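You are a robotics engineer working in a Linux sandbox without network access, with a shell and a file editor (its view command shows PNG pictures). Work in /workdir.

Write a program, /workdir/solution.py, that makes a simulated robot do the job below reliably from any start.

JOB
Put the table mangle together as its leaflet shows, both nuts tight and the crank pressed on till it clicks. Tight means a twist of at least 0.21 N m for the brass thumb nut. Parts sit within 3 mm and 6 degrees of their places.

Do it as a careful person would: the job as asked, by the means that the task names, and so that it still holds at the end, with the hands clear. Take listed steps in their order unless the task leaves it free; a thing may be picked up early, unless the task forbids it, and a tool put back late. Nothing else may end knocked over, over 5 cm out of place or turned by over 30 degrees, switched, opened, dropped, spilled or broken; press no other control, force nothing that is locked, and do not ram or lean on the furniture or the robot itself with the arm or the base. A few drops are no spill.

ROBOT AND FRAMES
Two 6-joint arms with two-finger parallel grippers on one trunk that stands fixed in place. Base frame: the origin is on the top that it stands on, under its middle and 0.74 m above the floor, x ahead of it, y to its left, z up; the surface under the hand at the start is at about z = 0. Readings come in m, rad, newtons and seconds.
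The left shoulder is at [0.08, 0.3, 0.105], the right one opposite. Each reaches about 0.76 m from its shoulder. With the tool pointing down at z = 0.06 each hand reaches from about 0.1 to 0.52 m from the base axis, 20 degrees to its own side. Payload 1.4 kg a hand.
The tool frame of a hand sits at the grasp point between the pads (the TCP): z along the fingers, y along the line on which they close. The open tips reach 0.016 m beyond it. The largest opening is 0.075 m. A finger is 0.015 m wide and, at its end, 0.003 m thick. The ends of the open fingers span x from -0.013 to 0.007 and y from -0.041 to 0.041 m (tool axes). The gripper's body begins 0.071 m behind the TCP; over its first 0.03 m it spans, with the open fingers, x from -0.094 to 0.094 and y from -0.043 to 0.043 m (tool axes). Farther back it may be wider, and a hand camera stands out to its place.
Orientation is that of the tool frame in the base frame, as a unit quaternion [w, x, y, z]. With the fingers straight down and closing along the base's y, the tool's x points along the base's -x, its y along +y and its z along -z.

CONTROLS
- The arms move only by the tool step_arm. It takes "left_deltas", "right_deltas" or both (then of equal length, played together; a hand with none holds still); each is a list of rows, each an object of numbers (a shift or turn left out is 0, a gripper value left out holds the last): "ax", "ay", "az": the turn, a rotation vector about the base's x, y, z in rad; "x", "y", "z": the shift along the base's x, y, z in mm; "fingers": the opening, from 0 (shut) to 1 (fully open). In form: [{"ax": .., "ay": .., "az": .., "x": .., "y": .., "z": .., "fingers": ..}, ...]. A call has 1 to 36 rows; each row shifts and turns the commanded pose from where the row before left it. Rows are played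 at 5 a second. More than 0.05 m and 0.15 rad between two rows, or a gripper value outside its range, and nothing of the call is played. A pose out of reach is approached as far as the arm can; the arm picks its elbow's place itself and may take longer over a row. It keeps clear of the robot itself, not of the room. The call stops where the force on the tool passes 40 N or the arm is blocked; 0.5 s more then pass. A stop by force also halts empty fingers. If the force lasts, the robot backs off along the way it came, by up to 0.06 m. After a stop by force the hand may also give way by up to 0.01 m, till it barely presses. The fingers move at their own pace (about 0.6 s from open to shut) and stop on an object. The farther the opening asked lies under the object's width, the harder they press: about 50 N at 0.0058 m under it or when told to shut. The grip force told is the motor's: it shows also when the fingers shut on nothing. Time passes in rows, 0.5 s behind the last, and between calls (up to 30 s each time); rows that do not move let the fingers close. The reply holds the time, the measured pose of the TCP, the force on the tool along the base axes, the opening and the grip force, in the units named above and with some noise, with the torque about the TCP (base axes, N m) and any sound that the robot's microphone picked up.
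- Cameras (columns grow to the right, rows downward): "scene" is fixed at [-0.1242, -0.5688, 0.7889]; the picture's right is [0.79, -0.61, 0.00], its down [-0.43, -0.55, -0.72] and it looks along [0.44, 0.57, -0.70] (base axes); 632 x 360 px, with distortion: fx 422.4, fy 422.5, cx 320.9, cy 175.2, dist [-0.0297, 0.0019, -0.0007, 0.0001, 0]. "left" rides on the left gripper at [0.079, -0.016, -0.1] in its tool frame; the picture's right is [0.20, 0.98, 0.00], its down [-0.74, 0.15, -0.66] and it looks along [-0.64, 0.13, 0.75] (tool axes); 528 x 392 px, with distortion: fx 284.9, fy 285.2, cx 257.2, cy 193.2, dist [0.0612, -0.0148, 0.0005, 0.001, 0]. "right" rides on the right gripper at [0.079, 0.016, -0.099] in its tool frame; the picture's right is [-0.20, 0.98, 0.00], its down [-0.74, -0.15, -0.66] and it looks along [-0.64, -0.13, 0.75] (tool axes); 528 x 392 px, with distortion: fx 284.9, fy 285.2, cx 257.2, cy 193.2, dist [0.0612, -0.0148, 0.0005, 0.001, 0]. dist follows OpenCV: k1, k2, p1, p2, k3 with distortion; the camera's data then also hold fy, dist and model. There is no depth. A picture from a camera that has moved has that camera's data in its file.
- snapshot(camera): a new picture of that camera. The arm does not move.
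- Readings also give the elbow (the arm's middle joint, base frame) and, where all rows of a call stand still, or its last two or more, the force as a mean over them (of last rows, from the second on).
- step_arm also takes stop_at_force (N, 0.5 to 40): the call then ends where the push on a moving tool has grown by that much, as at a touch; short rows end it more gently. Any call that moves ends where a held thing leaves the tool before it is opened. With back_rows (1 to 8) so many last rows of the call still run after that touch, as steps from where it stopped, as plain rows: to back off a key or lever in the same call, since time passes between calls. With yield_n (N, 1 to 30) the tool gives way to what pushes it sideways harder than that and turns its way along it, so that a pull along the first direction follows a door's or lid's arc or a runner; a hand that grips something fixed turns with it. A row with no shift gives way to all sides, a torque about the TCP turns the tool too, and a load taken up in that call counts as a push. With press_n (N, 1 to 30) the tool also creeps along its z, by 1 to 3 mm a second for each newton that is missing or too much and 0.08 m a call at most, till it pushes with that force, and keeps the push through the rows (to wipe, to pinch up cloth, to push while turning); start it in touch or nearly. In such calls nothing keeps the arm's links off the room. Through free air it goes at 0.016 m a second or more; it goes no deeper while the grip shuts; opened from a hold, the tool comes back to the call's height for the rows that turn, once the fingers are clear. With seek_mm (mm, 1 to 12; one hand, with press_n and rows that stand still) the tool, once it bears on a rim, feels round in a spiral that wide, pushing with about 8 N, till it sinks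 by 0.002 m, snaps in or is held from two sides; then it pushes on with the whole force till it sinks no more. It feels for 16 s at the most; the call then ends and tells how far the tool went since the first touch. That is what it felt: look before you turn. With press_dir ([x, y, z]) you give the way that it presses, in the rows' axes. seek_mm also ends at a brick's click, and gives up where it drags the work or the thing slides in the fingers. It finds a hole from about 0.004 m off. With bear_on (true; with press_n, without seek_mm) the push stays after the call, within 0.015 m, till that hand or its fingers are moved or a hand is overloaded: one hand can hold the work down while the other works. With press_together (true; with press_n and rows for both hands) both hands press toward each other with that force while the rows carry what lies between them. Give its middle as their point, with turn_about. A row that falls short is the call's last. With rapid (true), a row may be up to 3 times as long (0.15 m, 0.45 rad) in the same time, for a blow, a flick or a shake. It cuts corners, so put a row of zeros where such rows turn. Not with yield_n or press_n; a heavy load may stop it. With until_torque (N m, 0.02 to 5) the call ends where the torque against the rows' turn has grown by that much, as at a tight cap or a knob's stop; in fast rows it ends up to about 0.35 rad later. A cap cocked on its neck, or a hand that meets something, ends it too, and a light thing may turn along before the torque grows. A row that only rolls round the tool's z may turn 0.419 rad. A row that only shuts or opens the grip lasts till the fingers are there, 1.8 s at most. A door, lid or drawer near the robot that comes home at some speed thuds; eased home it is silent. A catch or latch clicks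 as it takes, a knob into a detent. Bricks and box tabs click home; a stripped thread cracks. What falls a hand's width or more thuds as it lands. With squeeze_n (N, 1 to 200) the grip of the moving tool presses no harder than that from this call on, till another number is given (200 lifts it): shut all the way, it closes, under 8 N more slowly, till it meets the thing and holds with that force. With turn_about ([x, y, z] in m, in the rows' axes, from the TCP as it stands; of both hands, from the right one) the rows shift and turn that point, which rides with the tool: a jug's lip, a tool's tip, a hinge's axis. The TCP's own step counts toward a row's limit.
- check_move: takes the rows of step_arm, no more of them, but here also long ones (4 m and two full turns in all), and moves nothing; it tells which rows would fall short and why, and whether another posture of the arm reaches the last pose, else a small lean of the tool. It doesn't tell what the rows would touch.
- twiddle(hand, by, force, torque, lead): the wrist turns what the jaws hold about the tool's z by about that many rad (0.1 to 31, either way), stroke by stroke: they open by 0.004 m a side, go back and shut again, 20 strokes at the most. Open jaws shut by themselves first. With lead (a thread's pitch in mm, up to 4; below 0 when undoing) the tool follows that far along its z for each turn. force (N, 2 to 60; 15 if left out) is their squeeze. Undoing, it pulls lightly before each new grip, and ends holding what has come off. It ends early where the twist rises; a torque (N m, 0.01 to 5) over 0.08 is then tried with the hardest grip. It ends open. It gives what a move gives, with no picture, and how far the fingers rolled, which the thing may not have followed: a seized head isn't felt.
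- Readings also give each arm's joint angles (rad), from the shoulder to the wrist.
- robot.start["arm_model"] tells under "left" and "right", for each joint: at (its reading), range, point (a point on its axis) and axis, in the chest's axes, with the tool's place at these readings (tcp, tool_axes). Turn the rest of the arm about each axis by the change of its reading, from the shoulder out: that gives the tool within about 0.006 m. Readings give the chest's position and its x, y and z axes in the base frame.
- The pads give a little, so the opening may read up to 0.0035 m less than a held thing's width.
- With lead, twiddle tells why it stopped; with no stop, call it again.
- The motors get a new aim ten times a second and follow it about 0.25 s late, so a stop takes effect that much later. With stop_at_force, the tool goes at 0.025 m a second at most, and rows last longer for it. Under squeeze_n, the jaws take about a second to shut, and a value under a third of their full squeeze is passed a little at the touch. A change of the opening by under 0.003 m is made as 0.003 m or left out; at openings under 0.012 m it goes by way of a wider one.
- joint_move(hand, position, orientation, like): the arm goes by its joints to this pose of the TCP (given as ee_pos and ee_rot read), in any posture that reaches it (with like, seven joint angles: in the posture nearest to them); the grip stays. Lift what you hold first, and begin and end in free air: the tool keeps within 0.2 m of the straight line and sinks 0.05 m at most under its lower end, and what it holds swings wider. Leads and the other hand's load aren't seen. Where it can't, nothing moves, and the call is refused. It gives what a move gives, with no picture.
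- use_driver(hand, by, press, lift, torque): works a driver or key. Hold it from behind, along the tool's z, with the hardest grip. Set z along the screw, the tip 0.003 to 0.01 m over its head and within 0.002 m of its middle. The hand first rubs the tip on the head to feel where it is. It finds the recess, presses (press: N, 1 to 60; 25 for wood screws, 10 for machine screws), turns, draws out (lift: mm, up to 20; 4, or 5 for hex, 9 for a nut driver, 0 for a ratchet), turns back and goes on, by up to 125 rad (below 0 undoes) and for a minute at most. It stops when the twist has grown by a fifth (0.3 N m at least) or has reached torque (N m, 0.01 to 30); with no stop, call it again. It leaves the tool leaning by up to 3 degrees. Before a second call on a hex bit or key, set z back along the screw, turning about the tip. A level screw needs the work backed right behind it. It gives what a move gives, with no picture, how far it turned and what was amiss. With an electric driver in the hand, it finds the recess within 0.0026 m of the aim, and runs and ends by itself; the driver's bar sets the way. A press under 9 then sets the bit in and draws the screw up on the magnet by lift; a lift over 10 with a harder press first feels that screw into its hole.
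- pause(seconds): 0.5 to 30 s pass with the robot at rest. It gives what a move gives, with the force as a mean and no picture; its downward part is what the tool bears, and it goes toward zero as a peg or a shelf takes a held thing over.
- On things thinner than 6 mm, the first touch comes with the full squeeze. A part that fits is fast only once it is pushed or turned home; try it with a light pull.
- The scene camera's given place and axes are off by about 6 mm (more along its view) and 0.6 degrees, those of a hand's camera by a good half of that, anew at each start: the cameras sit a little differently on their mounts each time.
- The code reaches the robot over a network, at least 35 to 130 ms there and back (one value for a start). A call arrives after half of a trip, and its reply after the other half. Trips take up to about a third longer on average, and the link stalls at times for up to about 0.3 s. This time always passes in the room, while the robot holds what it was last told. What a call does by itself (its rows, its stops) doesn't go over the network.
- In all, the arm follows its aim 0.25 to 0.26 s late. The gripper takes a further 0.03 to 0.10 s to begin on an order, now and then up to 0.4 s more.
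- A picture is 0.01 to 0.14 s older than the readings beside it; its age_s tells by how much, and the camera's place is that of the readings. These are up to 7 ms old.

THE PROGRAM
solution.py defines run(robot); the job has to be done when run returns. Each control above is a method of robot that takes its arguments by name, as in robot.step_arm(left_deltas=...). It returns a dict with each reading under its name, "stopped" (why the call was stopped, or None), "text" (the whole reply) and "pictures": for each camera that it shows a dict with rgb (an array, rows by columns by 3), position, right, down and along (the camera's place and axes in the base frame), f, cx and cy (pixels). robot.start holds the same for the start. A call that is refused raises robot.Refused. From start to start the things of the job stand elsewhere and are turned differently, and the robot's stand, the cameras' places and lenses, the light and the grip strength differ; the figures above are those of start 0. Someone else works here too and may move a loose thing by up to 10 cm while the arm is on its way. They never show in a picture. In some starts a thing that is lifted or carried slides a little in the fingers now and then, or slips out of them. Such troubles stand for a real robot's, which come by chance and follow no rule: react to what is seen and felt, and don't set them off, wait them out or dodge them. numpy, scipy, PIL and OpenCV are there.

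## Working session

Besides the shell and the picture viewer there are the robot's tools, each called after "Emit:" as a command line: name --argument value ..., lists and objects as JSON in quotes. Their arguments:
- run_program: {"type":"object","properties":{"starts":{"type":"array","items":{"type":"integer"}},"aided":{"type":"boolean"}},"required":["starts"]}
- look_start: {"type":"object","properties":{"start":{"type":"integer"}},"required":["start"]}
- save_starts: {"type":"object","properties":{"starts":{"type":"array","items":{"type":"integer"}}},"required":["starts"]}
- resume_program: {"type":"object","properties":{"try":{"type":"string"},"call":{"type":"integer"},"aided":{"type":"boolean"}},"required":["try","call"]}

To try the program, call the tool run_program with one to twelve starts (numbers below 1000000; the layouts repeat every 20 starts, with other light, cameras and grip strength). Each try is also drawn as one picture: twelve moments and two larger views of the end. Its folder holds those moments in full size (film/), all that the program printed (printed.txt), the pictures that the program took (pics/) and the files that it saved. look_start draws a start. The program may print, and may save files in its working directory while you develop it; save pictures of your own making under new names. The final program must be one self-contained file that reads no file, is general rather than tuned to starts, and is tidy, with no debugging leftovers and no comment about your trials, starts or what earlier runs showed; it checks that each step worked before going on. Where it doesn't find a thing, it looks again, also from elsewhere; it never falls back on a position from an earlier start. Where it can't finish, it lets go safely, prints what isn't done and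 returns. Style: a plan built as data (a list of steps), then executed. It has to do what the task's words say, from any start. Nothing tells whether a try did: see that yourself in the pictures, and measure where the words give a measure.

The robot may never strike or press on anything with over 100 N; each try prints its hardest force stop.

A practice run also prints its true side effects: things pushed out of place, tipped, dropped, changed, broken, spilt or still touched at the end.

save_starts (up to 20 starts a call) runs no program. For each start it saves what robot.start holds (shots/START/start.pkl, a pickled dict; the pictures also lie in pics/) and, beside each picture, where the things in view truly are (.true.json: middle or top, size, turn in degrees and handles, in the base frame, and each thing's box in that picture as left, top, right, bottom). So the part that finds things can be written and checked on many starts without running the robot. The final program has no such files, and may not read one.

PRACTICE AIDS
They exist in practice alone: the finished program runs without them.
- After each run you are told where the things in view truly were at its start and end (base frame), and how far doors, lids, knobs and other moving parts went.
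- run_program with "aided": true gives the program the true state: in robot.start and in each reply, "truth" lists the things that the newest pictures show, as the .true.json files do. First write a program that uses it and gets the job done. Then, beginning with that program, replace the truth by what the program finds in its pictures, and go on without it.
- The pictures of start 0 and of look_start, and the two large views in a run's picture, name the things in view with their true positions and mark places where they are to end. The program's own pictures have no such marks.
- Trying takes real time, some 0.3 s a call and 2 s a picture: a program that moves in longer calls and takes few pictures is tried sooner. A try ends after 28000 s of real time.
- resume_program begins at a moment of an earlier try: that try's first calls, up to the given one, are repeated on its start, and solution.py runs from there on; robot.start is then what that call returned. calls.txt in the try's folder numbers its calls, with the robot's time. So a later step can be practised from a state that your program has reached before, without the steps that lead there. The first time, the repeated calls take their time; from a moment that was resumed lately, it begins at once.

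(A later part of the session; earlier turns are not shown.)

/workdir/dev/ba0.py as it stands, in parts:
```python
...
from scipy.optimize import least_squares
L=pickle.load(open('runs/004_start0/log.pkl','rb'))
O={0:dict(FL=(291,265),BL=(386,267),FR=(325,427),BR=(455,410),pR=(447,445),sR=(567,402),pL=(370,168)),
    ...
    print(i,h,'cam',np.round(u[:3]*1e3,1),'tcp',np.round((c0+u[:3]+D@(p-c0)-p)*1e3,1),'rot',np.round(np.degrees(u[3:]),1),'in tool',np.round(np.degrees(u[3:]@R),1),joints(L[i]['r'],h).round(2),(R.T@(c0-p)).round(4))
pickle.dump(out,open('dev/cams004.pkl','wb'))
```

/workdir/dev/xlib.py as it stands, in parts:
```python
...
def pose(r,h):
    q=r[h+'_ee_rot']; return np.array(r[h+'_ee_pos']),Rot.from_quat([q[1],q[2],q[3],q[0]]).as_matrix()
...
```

View /workdir/v/a.png

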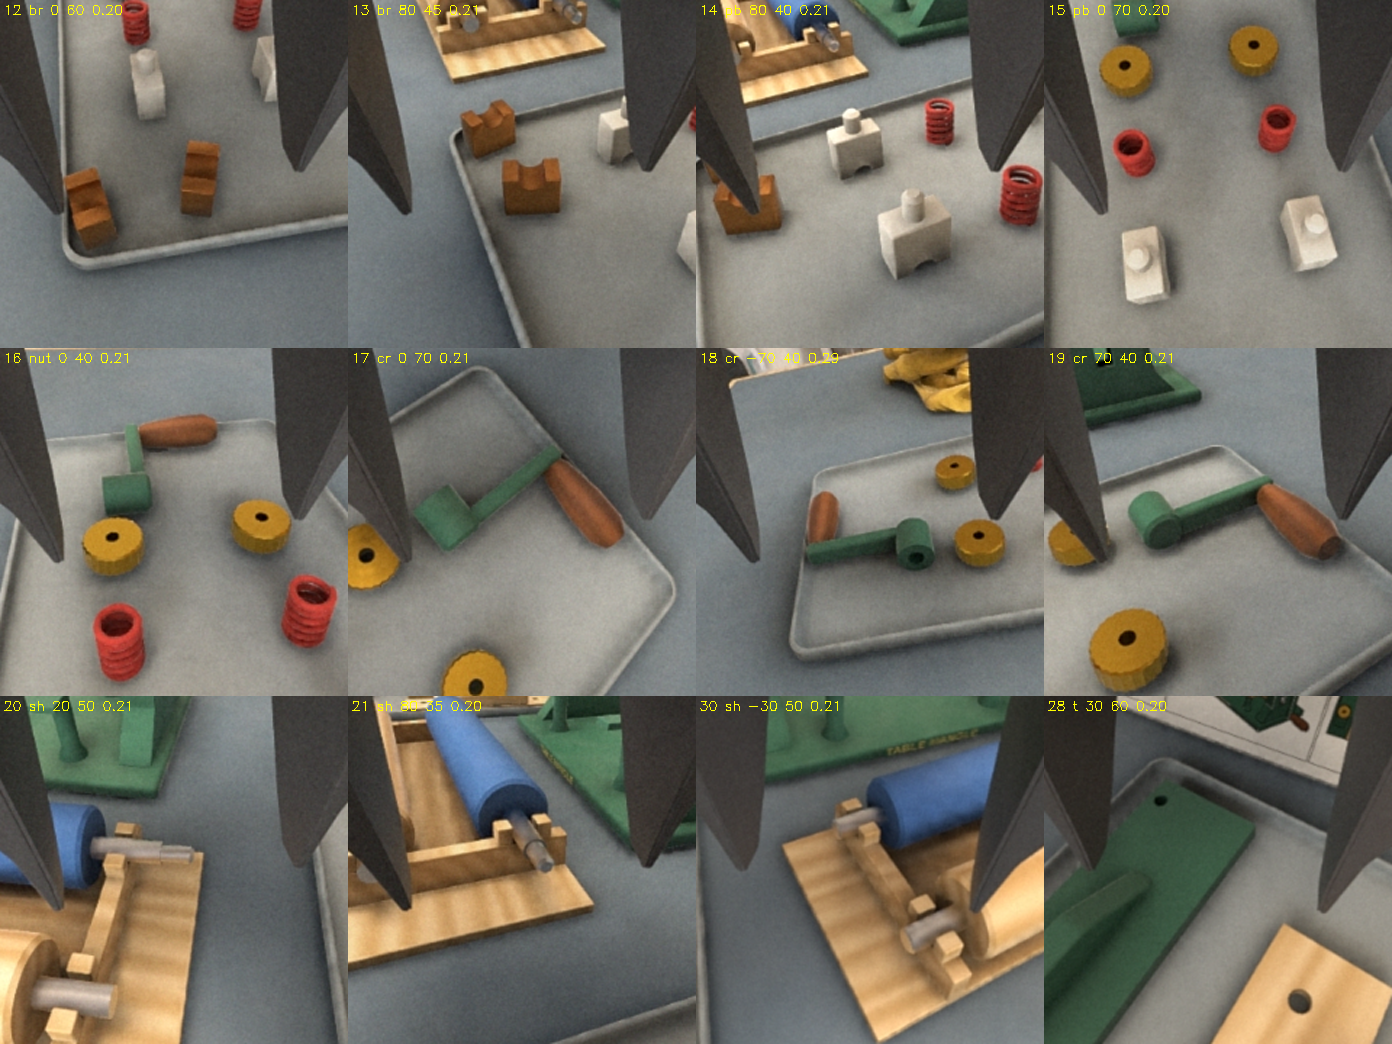

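View /workdir/v/b.png

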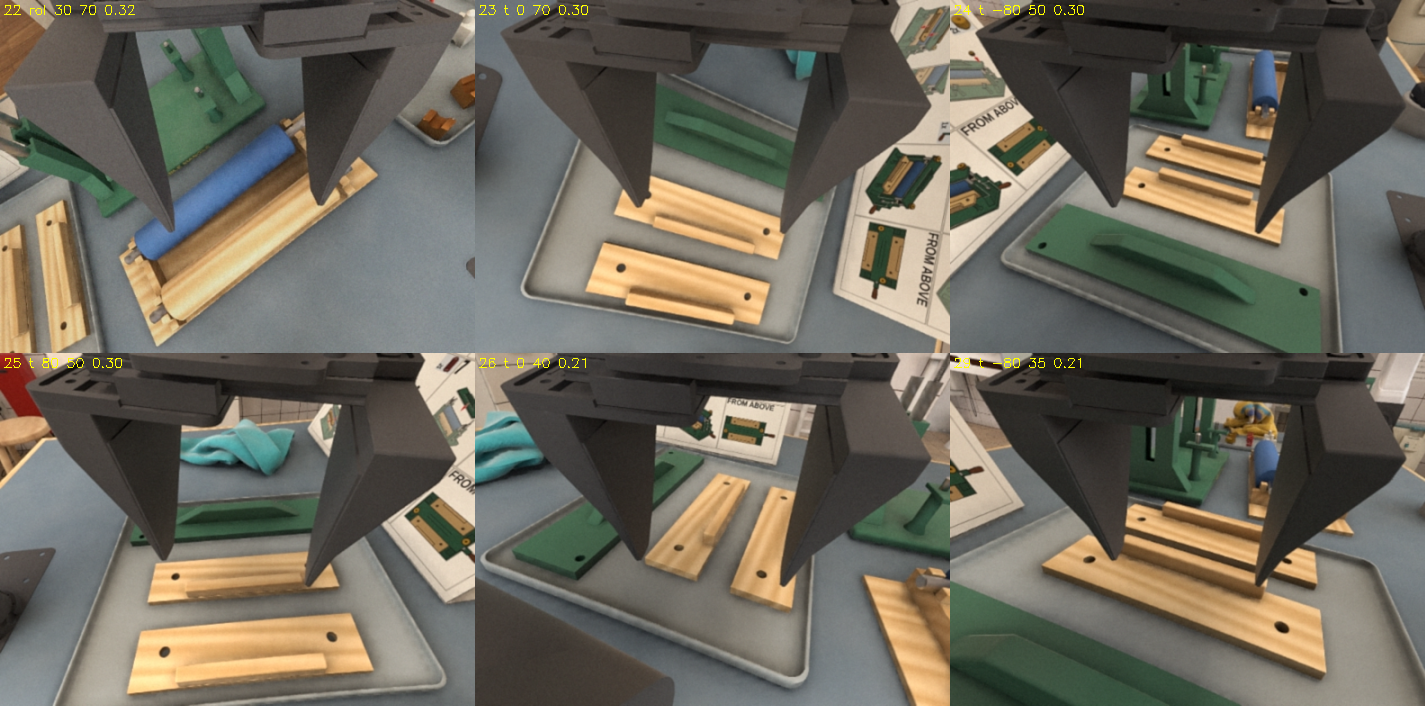

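View /workdir/v/c.png

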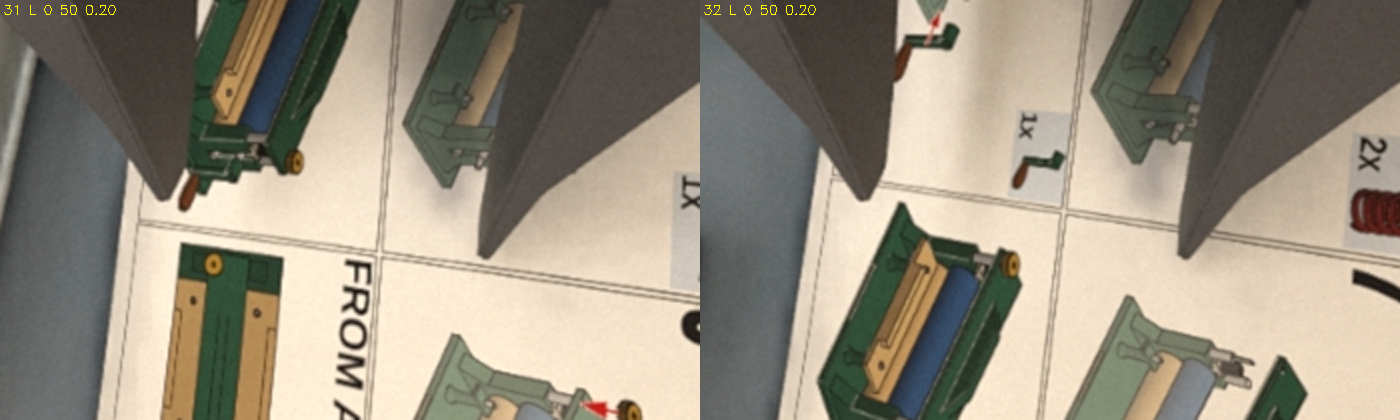

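```bash
cd /workdir; python3 - <<'E'
import pickle,cv2,numpy as np
L=pickle.load(open('runs/005_start0/log.pkl','rb'))
ims=[]
for i in (0,1,6,7,10,11):
    im=L[i]['pic']['rgb'][::-1,::-1,::-1].astype(np.float32)/255
    im=(np.clip(im*1.6,0,1)**.8*255).astype(np.uint8)[:280].copy()
    im=cv2.resize(im,None,fx=1.4,fy=1.4,interpolation=cv2.INTER_CUBIC)
    for x in range(0,528,50): cv2.line(im,(int(x*1.4),0),(int(x*1.4),6),(0,255,255));cv2.putText(im,str(x),(int(x*1.4)+2,14),0,.35,(0,255,255))
    for y in range(50,280,50): cv2.line(im,(0,int(y*1.4)),(6,int(y*1.4)),(0,255,255))
    ims.append(im)
cv2.imwrite('v/a.png',np.vstack([np.hstack(ims[i:i+2]) for i in (0,2,4)]))
print(ims[0].shape)
E
```

```text
(392, 739, 3)
```

View /workdir/v/a.png

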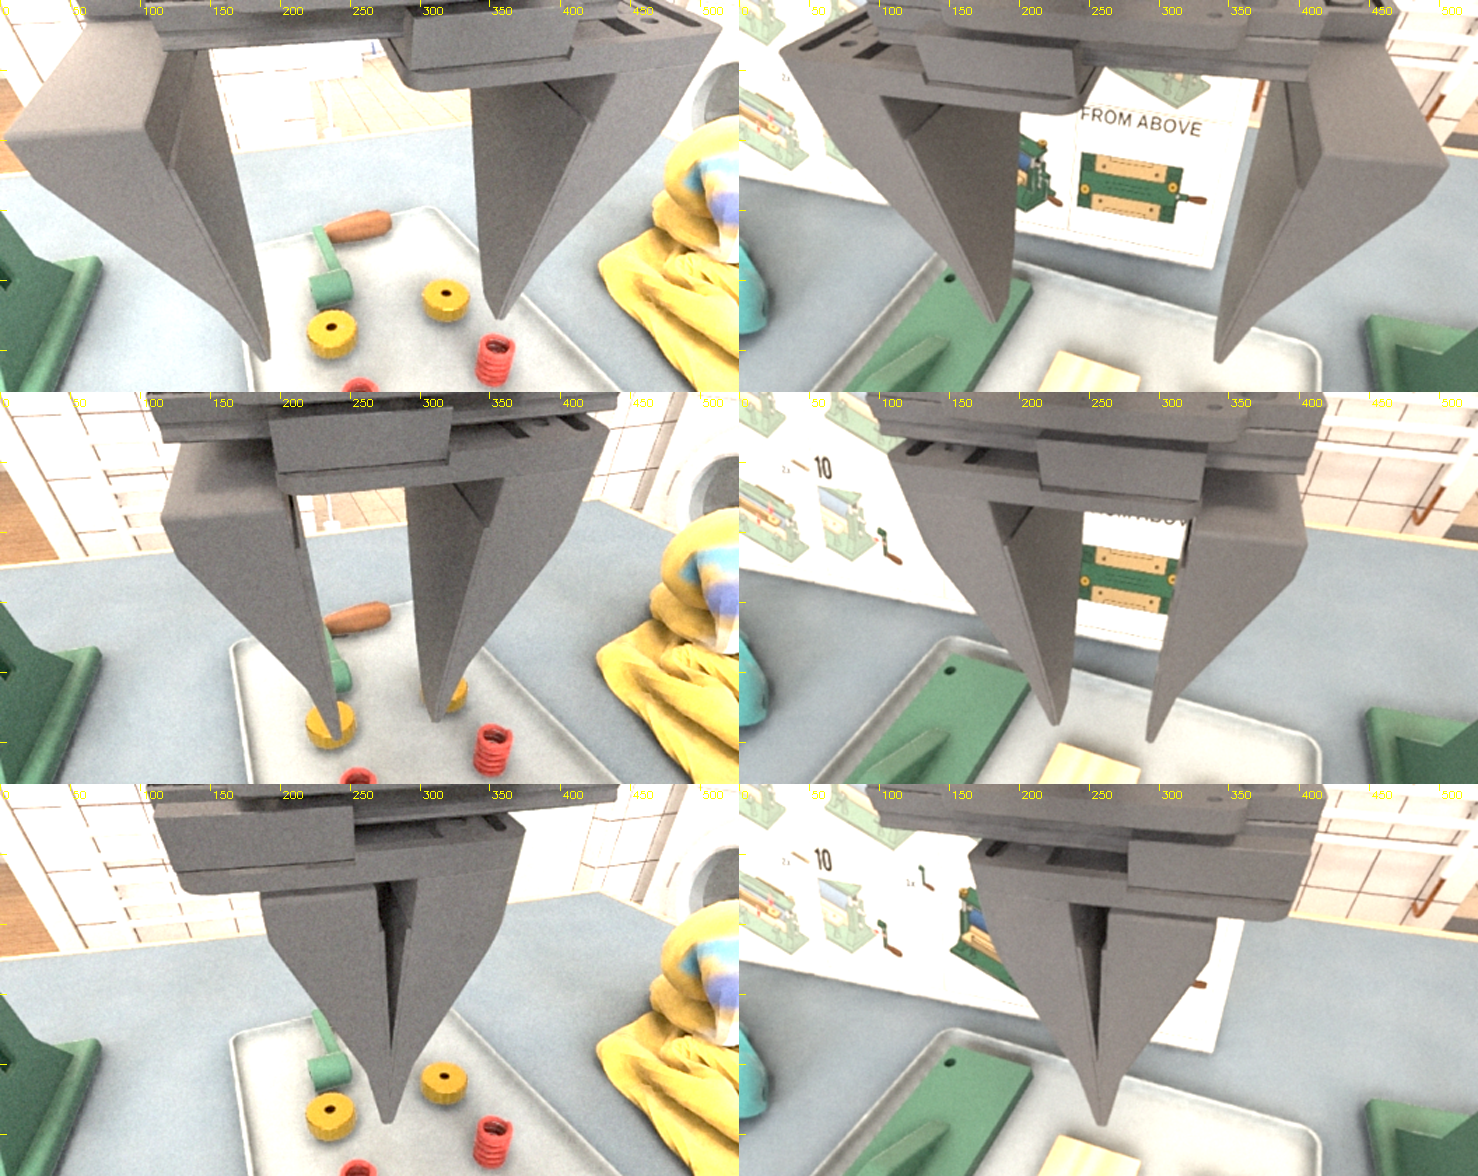

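```bash
cd /workdir; cat > dev/tri.py <<'E'
import sys;sys.path.insert(0,'dev')
from xlib import *
from scipy.optimize import least_squares
L=pickle.load(open('runs/005_start0/log.pkl','rb'))
def cam(pic): return np.array(pic['position']),np.array([pic['right'],pic['down'],pic['along']]).T
def proj(pic,c,C,P):
    K=np.array([[pic['f'],0,pic['cx']],[0,pic['fy'],pic['cy']],[0,0,1]])
    return cv2.projectPoints((np.atleast_2d(P)-c)@C,np.zeros(3),np.zeros(3),K,pic['dist'])[0][:,0]
M={}
for h in('right','left'):
    cs=[];Cs=[]
    for e in L:
        if e['h']==h:
            p,R=pose(e['r'],h);c,C=cam(e['pic']);cs.append(R.T@(c-p));Cs.append(R.T@C)
    print(h,np.mean(cs,0)*1e3,np.std(cs,0)*1e3);Cm=Rot.from_matrix(Cs).mean();print(Cm.as_matrix().T,Cm.as_euler('xyz',degrees=True),np.degrees((Rot.from_matrix(Cs)*Cm.inv()).as_rotvec().std(0)));M[h]=np.mean(cs,0),Cm.as_matrix()
O={'Atip':[(266,359),(337,347),(385,338)],'Aknee':[(221,315),(308,306),(367,296)],'Aolow':[(27,178),(177,166),(270,158)],'Aoup':[(5,140),(161,127),(261,115)],'Aiup':[(148,129),(287,121),(376,108)],'Apad':[(172,170),(298,155),(383,148)],
'Btip':[(500,318),(436,328),(391,338)],'Bfar':[(483,293),(422,303)],'Bknee':[(530,262),(463,280),(406,291)],'Bolow':[(667,127),(575,138),(503,138)],'Botop':[(720,30),(607,38),(524,46)],'Bpad':[(586,122),(487,133),(408,141)],'Bfartop':[(472,89),(406,95)],'Bcar':[(402,78),(279,87),(183,98)],'Bcar2':[(571,58),(448,68),(354,76)]}
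for n,o in O.items():
    s=1 if n[0]=='A' else -1
    def res(v): return np.concatenate([proj(L[0]['pic'],*M['right'],[v[0],s*(g/2+v[1]),v[2]])[0]-(np.array([527,391])-((np.array(p)+.5)/1.4-.5)) for p,g in zip(o,(.075,.03,0))])
    r=least_squares(res,[0,0,0.]);print(n,np.round(r.x*1e3,1),np.abs(r.fun).max().round(1))
E
python3 dev/tri.py
```

```text
right [ 78.9293  15.7092 -99.021 ] [0.4968 0.3265 0.2296]
[[-0.2032  0.9791 -0.0009]
 [-0.7376 -0.1537 -0.6575]
 [-0.6439 -0.1329  0.7535]] [-41.1076   0.0539 101.723 ] [0.0767 0.0479 0.0518]
left [  79.5341  -16.4084 -100.1945] [0.2779 0.2607 0.1417]
[[ 0.2025  0.9793 -0.0004]
 [-0.7379  0.1523 -0.6575]
 [-0.6438  0.1335  0.7535]] [-41.1061   0.0238  78.3144] [0.0434 0.0584 0.056 ]
Atip [10.7 -0.4 11.2] 0.8
Aknee [ 12.3   5.4 -14.7] 2.4
Aolow [ 13.6  21.8 -59.4] 1.2
Aoup [ 11.1  22.1 -65.2] 2.2
Aiup [ 11.3   2.2 -64.8] 2.1
Apad [ 12.    1.3 -57.9] 2.3
Btip [10.7  2.7 11.3] 0.8
Bfar [-1.2  1.6 12.3] 0.1
Bknee [ 10.4   7.  -12.5] 3.6
Bolow [  8.6  26.5 -53. ] 4.5
Botop [  9.2  24.9 -71.7] 2.5
Bpad [ 10.    5.1 -57. ] 2.8
Bfartop [-47.2   4.8 -38.9] 0.3
Bcar [  6.5 -33.5 -67.6] 1.8
Bcar2 [ 12.7  -5.6 -71.1] 2.0
```

```bash
cd /workdir; mkdir -p src; cat > src/10_geometry.py <<'E'
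import math
from collections import namedtuple

import cv2
import numpy as np
from scipy.spatial import ConvexHull
from scipy.spatial.transform import Rotation

# ----------------------------------------------------------------------------
# Poses (4 x 4 matrices; lengths in mm, angles in rad)
# ----------------------------------------------------------------------------

DEG = math.pi / 180
X, Y, Z = np.eye(3)


def unit(v):
    v = np.asarray(v, float)
    return v / np.maximum(np.linalg.norm(v, axis=-1, keepdims=True), 1e-12)


def shift(x=0.0, y=0.0, z=0.0):
    pose = np.eye(4)
    pose[:3, 3] = x, y, z
    return pose


def turn(axis, angle=1.0):
    pose = np.eye(4)
    pose[:3, :3] = cv2.Rodrigues(np.asarray(axis, float) * angle)[0]
    return pose


def motion(v):
    """The pose of a shift v[:3] and a rotation vector v[3:]."""
    pose = turn(v[3:6])
    pose[:3, 3] = v[:3]
    return pose


def as_motion(pose):
    return np.r_[pose[:3, 3], Rotation.from_matrix(pose[:3, :3]).as_rotvec()]


def inverse(pose):
    back = np.eye(4)
    back[:3, :3] = pose[:3, :3].T
    back[:3, 3] = -pose[:3, :3].T @ pose[:3, 3]
    return back


def apply(pose, points):
    return np.asarray(points, float) @ pose[:3, :3].T + pose[:3, 3]


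def apart(a, b):
    """Distance and angle between two poses."""
    cosine = ((a[:3, :3] * b[:3, :3]).sum() - 1) / 2
    return np.linalg.norm(a[:3, 3] - b[:3, 3]), math.acos(min(1.0, max(-1.0, cosine)))


def blend(a, b, part):
    step = as_motion(inverse(a) @ b)
    return a @ motion(step * part)


def heading(pose):
    return math.atan2(pose[1, 0], pose[0, 0])


def wrap(angle, period=2 * math.pi):
    return (angle + period / 2) % period - period / 2


def across(axis):
    """Two unit vectors at right angles to an axis and to each other."""
    u = unit(np.cross(axis, X if abs(axis[0]) < 0.8 else Y))
    return u, np.cross(axis, u)


# ----------------------------------------------------------------------------
# Solids made of convex pieces
# ----------------------------------------------------------------------------

SKIN = 0.12


class Hull:
    """A convex polyhedron."""

    def __init__(self, corners, colour):
        self.corners, self.colour = np.array(corners, float), colour
        planes = []
        for plane in ConvexHull(self.corners).equations:
            if not any(np.abs(plane - known).max() < 1e-4 for known in planes):
                planes.append(plane)
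        self.planes = np.array(planes)

    def moved(self, pose):
        return Hull(apply(pose, self.corners), self.colour)

    def distance(self, points):
        return (points @ self.planes[:, :3].T + self.planes[:, 3]).max(-1)

    def entry(self, eye, rays):
        """Where each ray enters the piece (inf: nowhere)."""
        rate = rays @ self.planes[:, :3].T
        height = self.planes[:, :3] @ eye + self.planes[:, 3] + SKIN
        reach = -height / np.where(np.abs(rate) < 1e-9, 1e-9, rate)
        near = np.where(rate < 0, reach, -np.inf).max(1)
        far = np.where(rate >= 0, reach, np.inf).min(1)
        return np.where((near < far) & (near > 0), near, np.inf)

    def creases(self, spacing):
        """Points on the edges and the edges' directions."""
        on = np.abs(self.corners @ self.planes[:, :3].T + self.planes[:, 3]) < 1e-3
        points, tangents = [], []
        for i, j in zip(*np.triu_indices(len(self.corners), 1)):
            side = self.corners[j] - self.corners[i]
            if (on[i] & on[j]).sum() >= 2 and np.linalg.norm(side) > 1.5:
                count = max(1, int(np.linalg.norm(side) / spacing))
                points.append(self.corners[i] + np.outer((np.arange(count) + 0.5) / count, side))
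                tangents.append(np.tile(unit(side), (count, 1)))
        return np.vstack(points), np.vstack(tangents)


class Rod:
    """A round bar from a to b."""

    def __init__(self, a, b, radius, colour):
        self.a, self.b = np.array(a, float), np.array(b, float)
        self.radius, self.colour = radius, colour
        self.length = np.linalg.norm(self.b - self.a)
        self.axis = (self.b - self.a) / self.length
        u, v = across(self.axis)
        self.corners = np.array([end + radius * (i * u + j * v) for end in (self.a, self.b)
                                 for i in (-1, 1) for j in (-1, 1)])

    def moved(self, pose):
        return Rod(apply(pose, self.a), apply(pose, self.b), self.radius, self.colour)

    def distance(self, points):
        along = (points - self.a) @ self.axis
        radial = np.linalg.norm(points - self.a - along[..., None] * self.axis, axis=-1)
        return np.maximum(radial - self.radius, np.abs(along - self.length / 2) - self.length / 2)

    def entry(self, eye, rays):
        start, rate = (eye - self.a) @ self.axis, rays @ self.axis
        offset, flat = eye - self.a - start * self.axis, rays - np.outer(rate, self.axis)
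        a, b = (flat * flat).sum(1) + 1e-12, flat @ offset
        square = b * b - a * (offset @ offset - (self.radius - SKIN) ** 2)
        root = np.sqrt(np.maximum(square, 0))
        rate = np.where(np.abs(rate) < 1e-9, 1e-9, rate)
        ends = (SKIN - start) / rate, (self.length - SKIN - start) / rate
        near = np.maximum((-b - root) / a, np.minimum(*ends))
        far = np.minimum((-b + root) / a, np.maximum(*ends))
        return np.where((square > 0) & (near < far) & (near > 0), near, np.inf)

    def creases(self, spacing):
        rims = [circle(end, self.axis, self.radius, spacing) for end in (self.a, self.b)]
        return np.vstack([rim[0] for rim in rims]), np.vstack([rim[1] for rim in rims])

    def outline(self, eye, spacing):
        """Points on the two lines where the bar turns away from the eye."""
        offset = eye - self.a - ((eye - self.a) @ self.axis) * self.axis
        cosine = self.radius / max(np.linalg.norm(offset), 1e-6)
        if cosine > 0.9:
            return np.zeros((0, 3))
        toward, side = unit(offset), np.cross(self.axis, unit(offset))
        count = max(2, int(self.length / spacing))
        line = self.a + np.outer((np.arange(count) + 0.5) / count, self.b - self.a)
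        sine = math.sqrt(1 - cosine ** 2)
        return np.vstack([line + self.radius * (cosine * toward + s * sine * side) for s in (-1, 1)])


def circle(centre, axis, radius, spacing):
    u, v = across(axis)
    angles = np.linspace(0, 2 * math.pi, max(14, int(2 * math.pi * radius / spacing)), endpoint=False)
    cos, sin = np.cos(angles)[:, None], np.sin(angles)[:, None]
    return centre + radius * (cos * u + sin * v), cos * v - sin * u


def box(xs, ys, zs, colour):
    return Hull([(x, y, z) for x in xs for y in ys for z in zs], colour)


def prism(profile, ys, colour):
    """A profile in x and z, drawn out along y."""
    return Hull([(x, y, z) for x, z in profile for y in ys], colour)


def bore(centre, axis, radius):
    """The mouth of a hole, as a dark disc that lies in the face."""
    centre, axis = np.array(centre, float), np.array(axis, float)
    return Rod(centre - 0.5 * axis, centre + 0.05 * axis, radius, "hole")


class Solid:
    """A rigid thing: its pieces, and points on the edges that can show in a picture."""

    def __init__(self, pieces, spacing):
        self.pieces, self.spacing = pieces, spacing
        self.colours = np.array([piece.colour for piece in pieces] + [""])
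        self.corners = np.vstack([piece.corners for piece in pieces])
        self.middles = np.array([piece.corners.mean(0) for piece in pieces])
        self.radii = np.array([np.linalg.norm(piece.corners - middle, axis=1).max()
                               for piece, middle in zip(pieces, self.middles)])
        found = [self._open_creases(index) for index in range(len(pieces))]
        self.points, self.tangents, self.owners = (np.concatenate(part) for part in zip(*found))

    def _open_creases(self, index):
        """A piece's edges without those that are buried or lie in a flat face."""
        piece = self.pieces[index]
        points, tangents = piece.creases(self.spacing)
        if piece.colour == "hole":
            keep = (points - piece.a) @ piece.axis > piece.length / 2
        else:
            u = unit(np.cross(tangents, (0.31, 0.57, 0.76)))
            v = np.cross(tangents, u)
            ring = np.stack([points + 0.3 * (math.cos(a) * u + math.sin(a) * v)
                             for a in np.linspace(0.1, 0.1 + 2 * math.pi, 24, endpoint=False)], 1)
            filled = (self.distance(ring) < 1e-6).mean(1)
            keep = (filled < 0.85) & (np.abs(filled - 0.5) > 0.07)
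        return points[keep], tangents[keep], np.full(keep.sum(), index)

    def distance(self, points):
        return np.min([piece.distance(points) for piece in self.pieces], 0)

    def cast(self, eye, rays):
        """For unit rays: how far to the first piece, and which it is (-1: none)."""
        depth, which = np.full(len(rays), np.inf), np.full(len(rays), -1)
        offsets = self.middles - eye
        passing = (offsets ** 2).sum(1) - (rays @ offsets.T) ** 2 < self.radii ** 2
        for index in np.flatnonzero(passing.any(0)):
            rows = np.flatnonzero(passing[:, index])
            entry = self.pieces[index].entry(eye, rays[rows])
            nearer = entry < depth[rows]
            depth[rows[nearer]], which[rows[nearer]] = entry[nearer], index
        return depth, which

    def edges(self, eye):
        """Points, directions and pieces of all edges and outlines, seen or hidden."""
        found = [(self.points, self.tangents, self.owners)]
        for index, piece in enumerate(self.pieces):
            if isinstance(piece, Rod) and piece.length > 2:
                line = piece.outline(eye, self.spacing)
                found.append((line, np.tile(piece.axis, (len(line), 1)), np.full(len(line), index)))
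        return (np.concatenate(part) for part in zip(*found))
E
cat > dev/models.py <<'E'
def m_frame(d):
    g='green';P=[box((-d['bx'],d['bx']),(-d['by'],d['by']),(0,d['bz']),g)]
    for s in(-1,1):
        yi,yo,ci,co=s*d['yi'],s*d['yo'],s*d['ci'],s*d['co']
        P.append(box((-d['cx'],d['cx']),(yi,yo),(d['bz'],d['fz']),g))
        for t in(-1,1):
            P.append(box((t*d['cx'],t*d['px']),(yi,yo),(d['bz'],d['pz']),g))
            P.append(box((t*d['sx'],t*d['cx']),(yi,ci),(d['fz'],d['lz']),g))
            P.append(box((t*d['sx'],t*d['cx']),(co,yo),(d['fz'],d['lz']),g))
            P.append(prism([(t*d['px'],d['bz']),(t*d['gx'],d['bz']),(t*d['px'],d['gz'])],(s*d['gi'],s*d['go']),g))
            P.append(Rod((t*d['ax'],s*d['ay'],d['pz']),(t*d['ax'],s*d['ay'],d['az']),d['ar'],'steel'))
            T=shift(t*d['qx'],s*d['qy'],d['qz'])@turn(Y,t*d['qa']*DEG)
            P.append(box((-t*d['q1'],t*d['q2']),(-d['q3'],d['q3']),(-d['q4'],0),g).moved(T))
            P.append(Rod((0,0,0),(0,0,d['nh']),d['nr'],'steel').moved(T))
            P.append(Rod((t*d['kx'],s*d['qy'],d['bz']+6),(t*d['kx'],s*d['qy'],d['qz']-5),d['kr'],g))
        P.append(Rod((-s*d['ax'],s*d['ay'],d['az']),(-s*d['ax'],s*d['ay'],d['tz']),d['tr'],'steel'))
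    return Solid(P,3.5)
D_frame=dict(bx=65,by=145,bz=12,yi=114,yo=139,ci=118,co=135,cx=14.5,px=30,sx=6.5,fz=45,pz=128,lz=128,gx=52,gz=45,gi=114,go=139,ax=22.4,ay=126.5,az=155.5,ar=6,
  qx=45,qy=75.8,qz=67,qa=18,q1=20,q2=20,q3=10,q4=3,nh=10,nr=3.5,kx=45,kr=6.5,tz=182,tr=3)
E
cat > dev/ov0.py <<'E'
import sys,pickle
exec(open('src/10_geometry.py').read());exec(open('dev/models.py').read())
L=pickle.load(open('runs/004_start0/log.pkl','rb'));C=pickle.load(open('dev/cams004.pkl','rb'))
S=m_frame(D_frame);TF=shift(441,12,0)@turn(Z,3*DEG);ims=[]
for i,crop in((6,(150,140,410,392)),(5,(100,140,528,392)),(3,(20,140,470,392)),(4,(150,140,410,392))):
    pic=L[i]['pic'];Tc=np.eye(4);Tc[:3,3]=C[i][0]*1e3;Tc[:3,:3]=C[i][1];T=inverse(Tc)@TF;eye=inverse(T)[:3,3]
    p,t,o=S.edges(eye);r=p-eye;dep,_=S.cast(eye,unit(r));p=p[dep>np.linalg.norm(r,axis=1)-.5]
    K=np.array([[pic['f'],0,pic['cx']],[0,pic['fy'],pic['cy']],[0,0,1]])
    uv=np.array([527,391])-cv2.projectPoints(apply(T,p),np.zeros(3),np.zeros(3),K,pic['dist'])[0][:,0]
    sc=2;im=cv2.resize((255*(pic['rgb'][::-1,::-1,::-1]/255)**.7).astype(np.uint8),None,fx=sc,fy=sc,interpolation=cv2.INTER_CUBIC)
    for u in uv: cv2.circle(im,tuple(np.round((u+.5)*sc-.5).astype(int)),1,(255,0,255),-1)
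    ims.append(im[crop[1]*sc:crop[3]*sc,crop[0]*sc:crop[2]*sc])
a=np.hstack(ims[:2]);b=np.hstack(ims[2:]);w=min(a.shape[1],b.shape[1]);cv2.imwrite('v/a.png',np.vstack([a[:,:w],b[:,:w]]))
E
python3 dev/ov0.py
```

```text
(no output)
```

View /workdir/v/a.png

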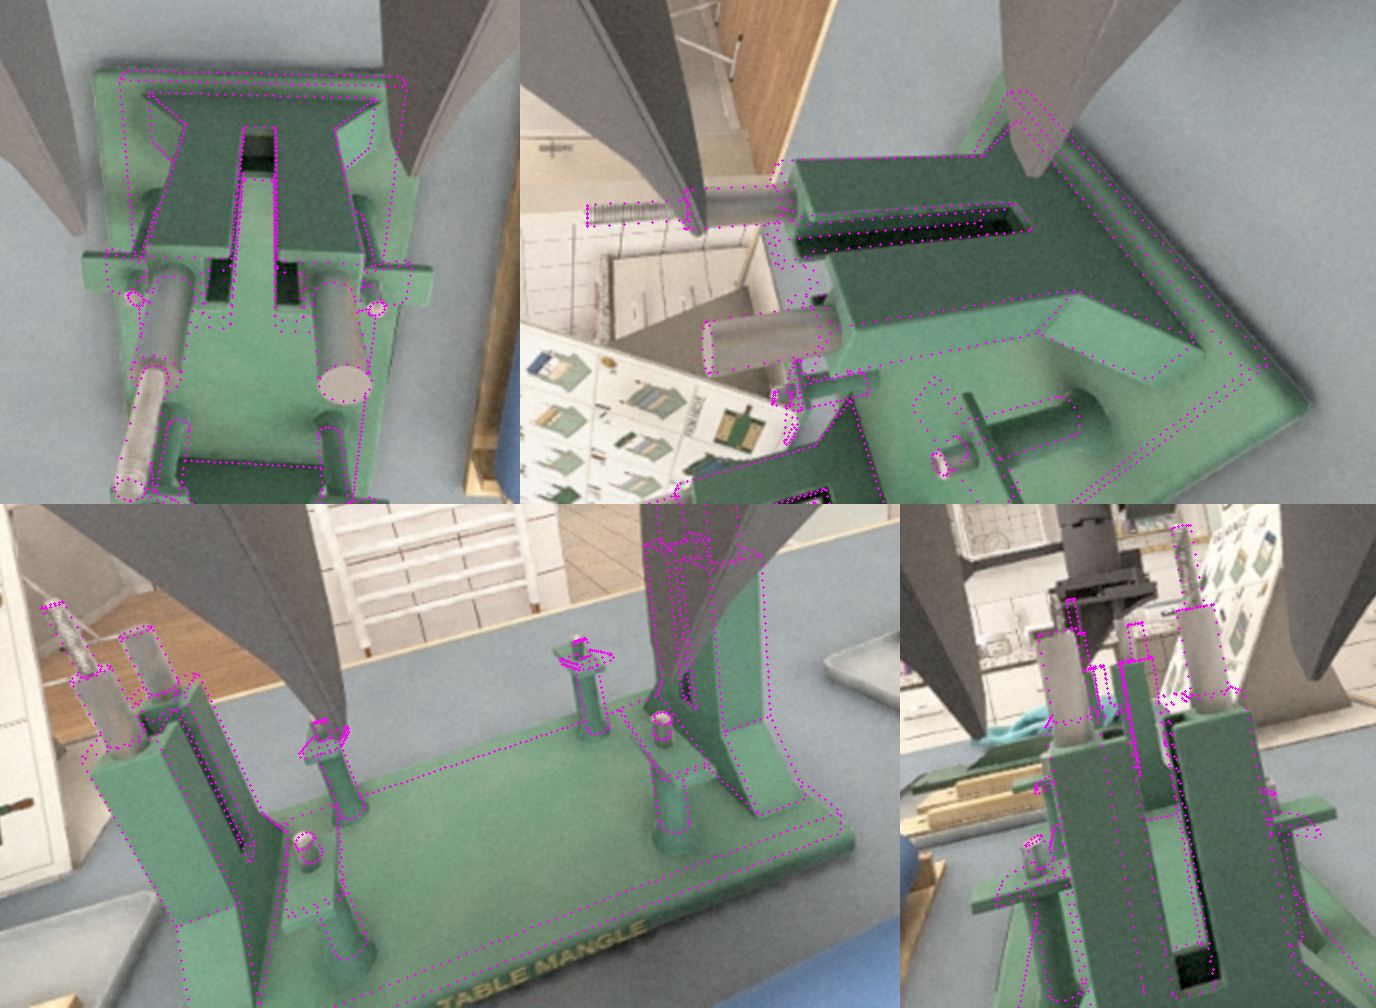

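```bash
cd /workdir; python3 - <<'E'
import pickle,cv2,numpy as np
ims=[]
for s in range(20):
    d=pickle.load(open(f'shots/{s}/start.pkl','rb'))
    h='right' if s%4 else 'left'
    im=d['pictures'][h]['rgb'][::-1,::-1,::-1]
    ims.append(cv2.resize(im,None,fx=.52,fy=.52,interpolation=cv2.INTER_AREA))
    for h in('left','right'):
        im=d['pictures'][h]['rgb'][::-1,::-1]
        reg=im[60:140,420:470] if h=='left' else im[60:140,50:100]
        print(s,h,reg.reshape(-1,3).mean(0).round(0),(reg[1:].astype(float)-reg[:-1]).std().round(1),end=' | ')
    print()
cv2.imwrite('v/a.png',np.vstack([np.hstack(ims[i:i+5]) for i in range(0,20,5)]))
E
```

```text
0 left [81. 74. 69.] 1.9 | 0 right [95. 88. 82.] 2.8 | 
1 left [73. 69. 63.] 2.4 | 1 right [122. 113. 101.] 2.6 | 
2 left [72. 69. 66.] 1.4 | 2 right [106. 104. 101.] 2.8 | 
3 left [109. 106. 101.] 1.8 | 3 right [88. 86. 83.] 2.0 | 
4 left [60. 62. 60.] 2.4 | 4 right [144. 148. 144.] 4.5 | 
5 left [90. 87. 83.] 2.0 | 5 right [98. 95. 92.] 2.8 | 
6 left [69. 68. 68.] 1.2 | 6 right [79. 74. 70.] 2.2 | 
7 left [ 95.  99. 104.] 3.5 | 7 right [79. 79. 82.] 2.4 | 
8 left [101. 101. 100.] 1.9 | 8 right [106. 105. 100.] 3.9 | 
9 left [71. 70. 68.] 2.8 | 9 right [104. 103.  99.] 2.3 | 
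10 left [51. 52. 50.] 2.5 | 10 right [87. 91. 89.] 1.4 | 
11 left [86. 88. 87.] 3.3 | 11 right [99. 94. 90.] 1.8 | 
12 left [63. 66. 68.] 3.1 | 12 right [ 96. 100. 103.] 2.2 | 
13 left [96. 90. 82.] 2.4 | 13 right [145. 132. 117.] 5.3 | 
14 left [87. 86. 85.] 2.0 | 14 right [102. 104. 104.] 3.2 | 
15 left [81. 82. 81.] 2.1 | 15 right [84. 86. 83.] 3.2 | 
16 left [86. 88. 90.] 3.2 | 16 right [118. 117. 115.] 4.8 | 
17 left [61. 61. 60.] 1.4 | 17 right [81. 78. 76.] 1.6 | 
18 left [57. 57. 56.] 1.7 | 18 right [131. 129. 124.] 4.9 | 
19 left [87. 86. 85.] 1.2 | 19 right [127. 123. 119.] 4.3 | 
```

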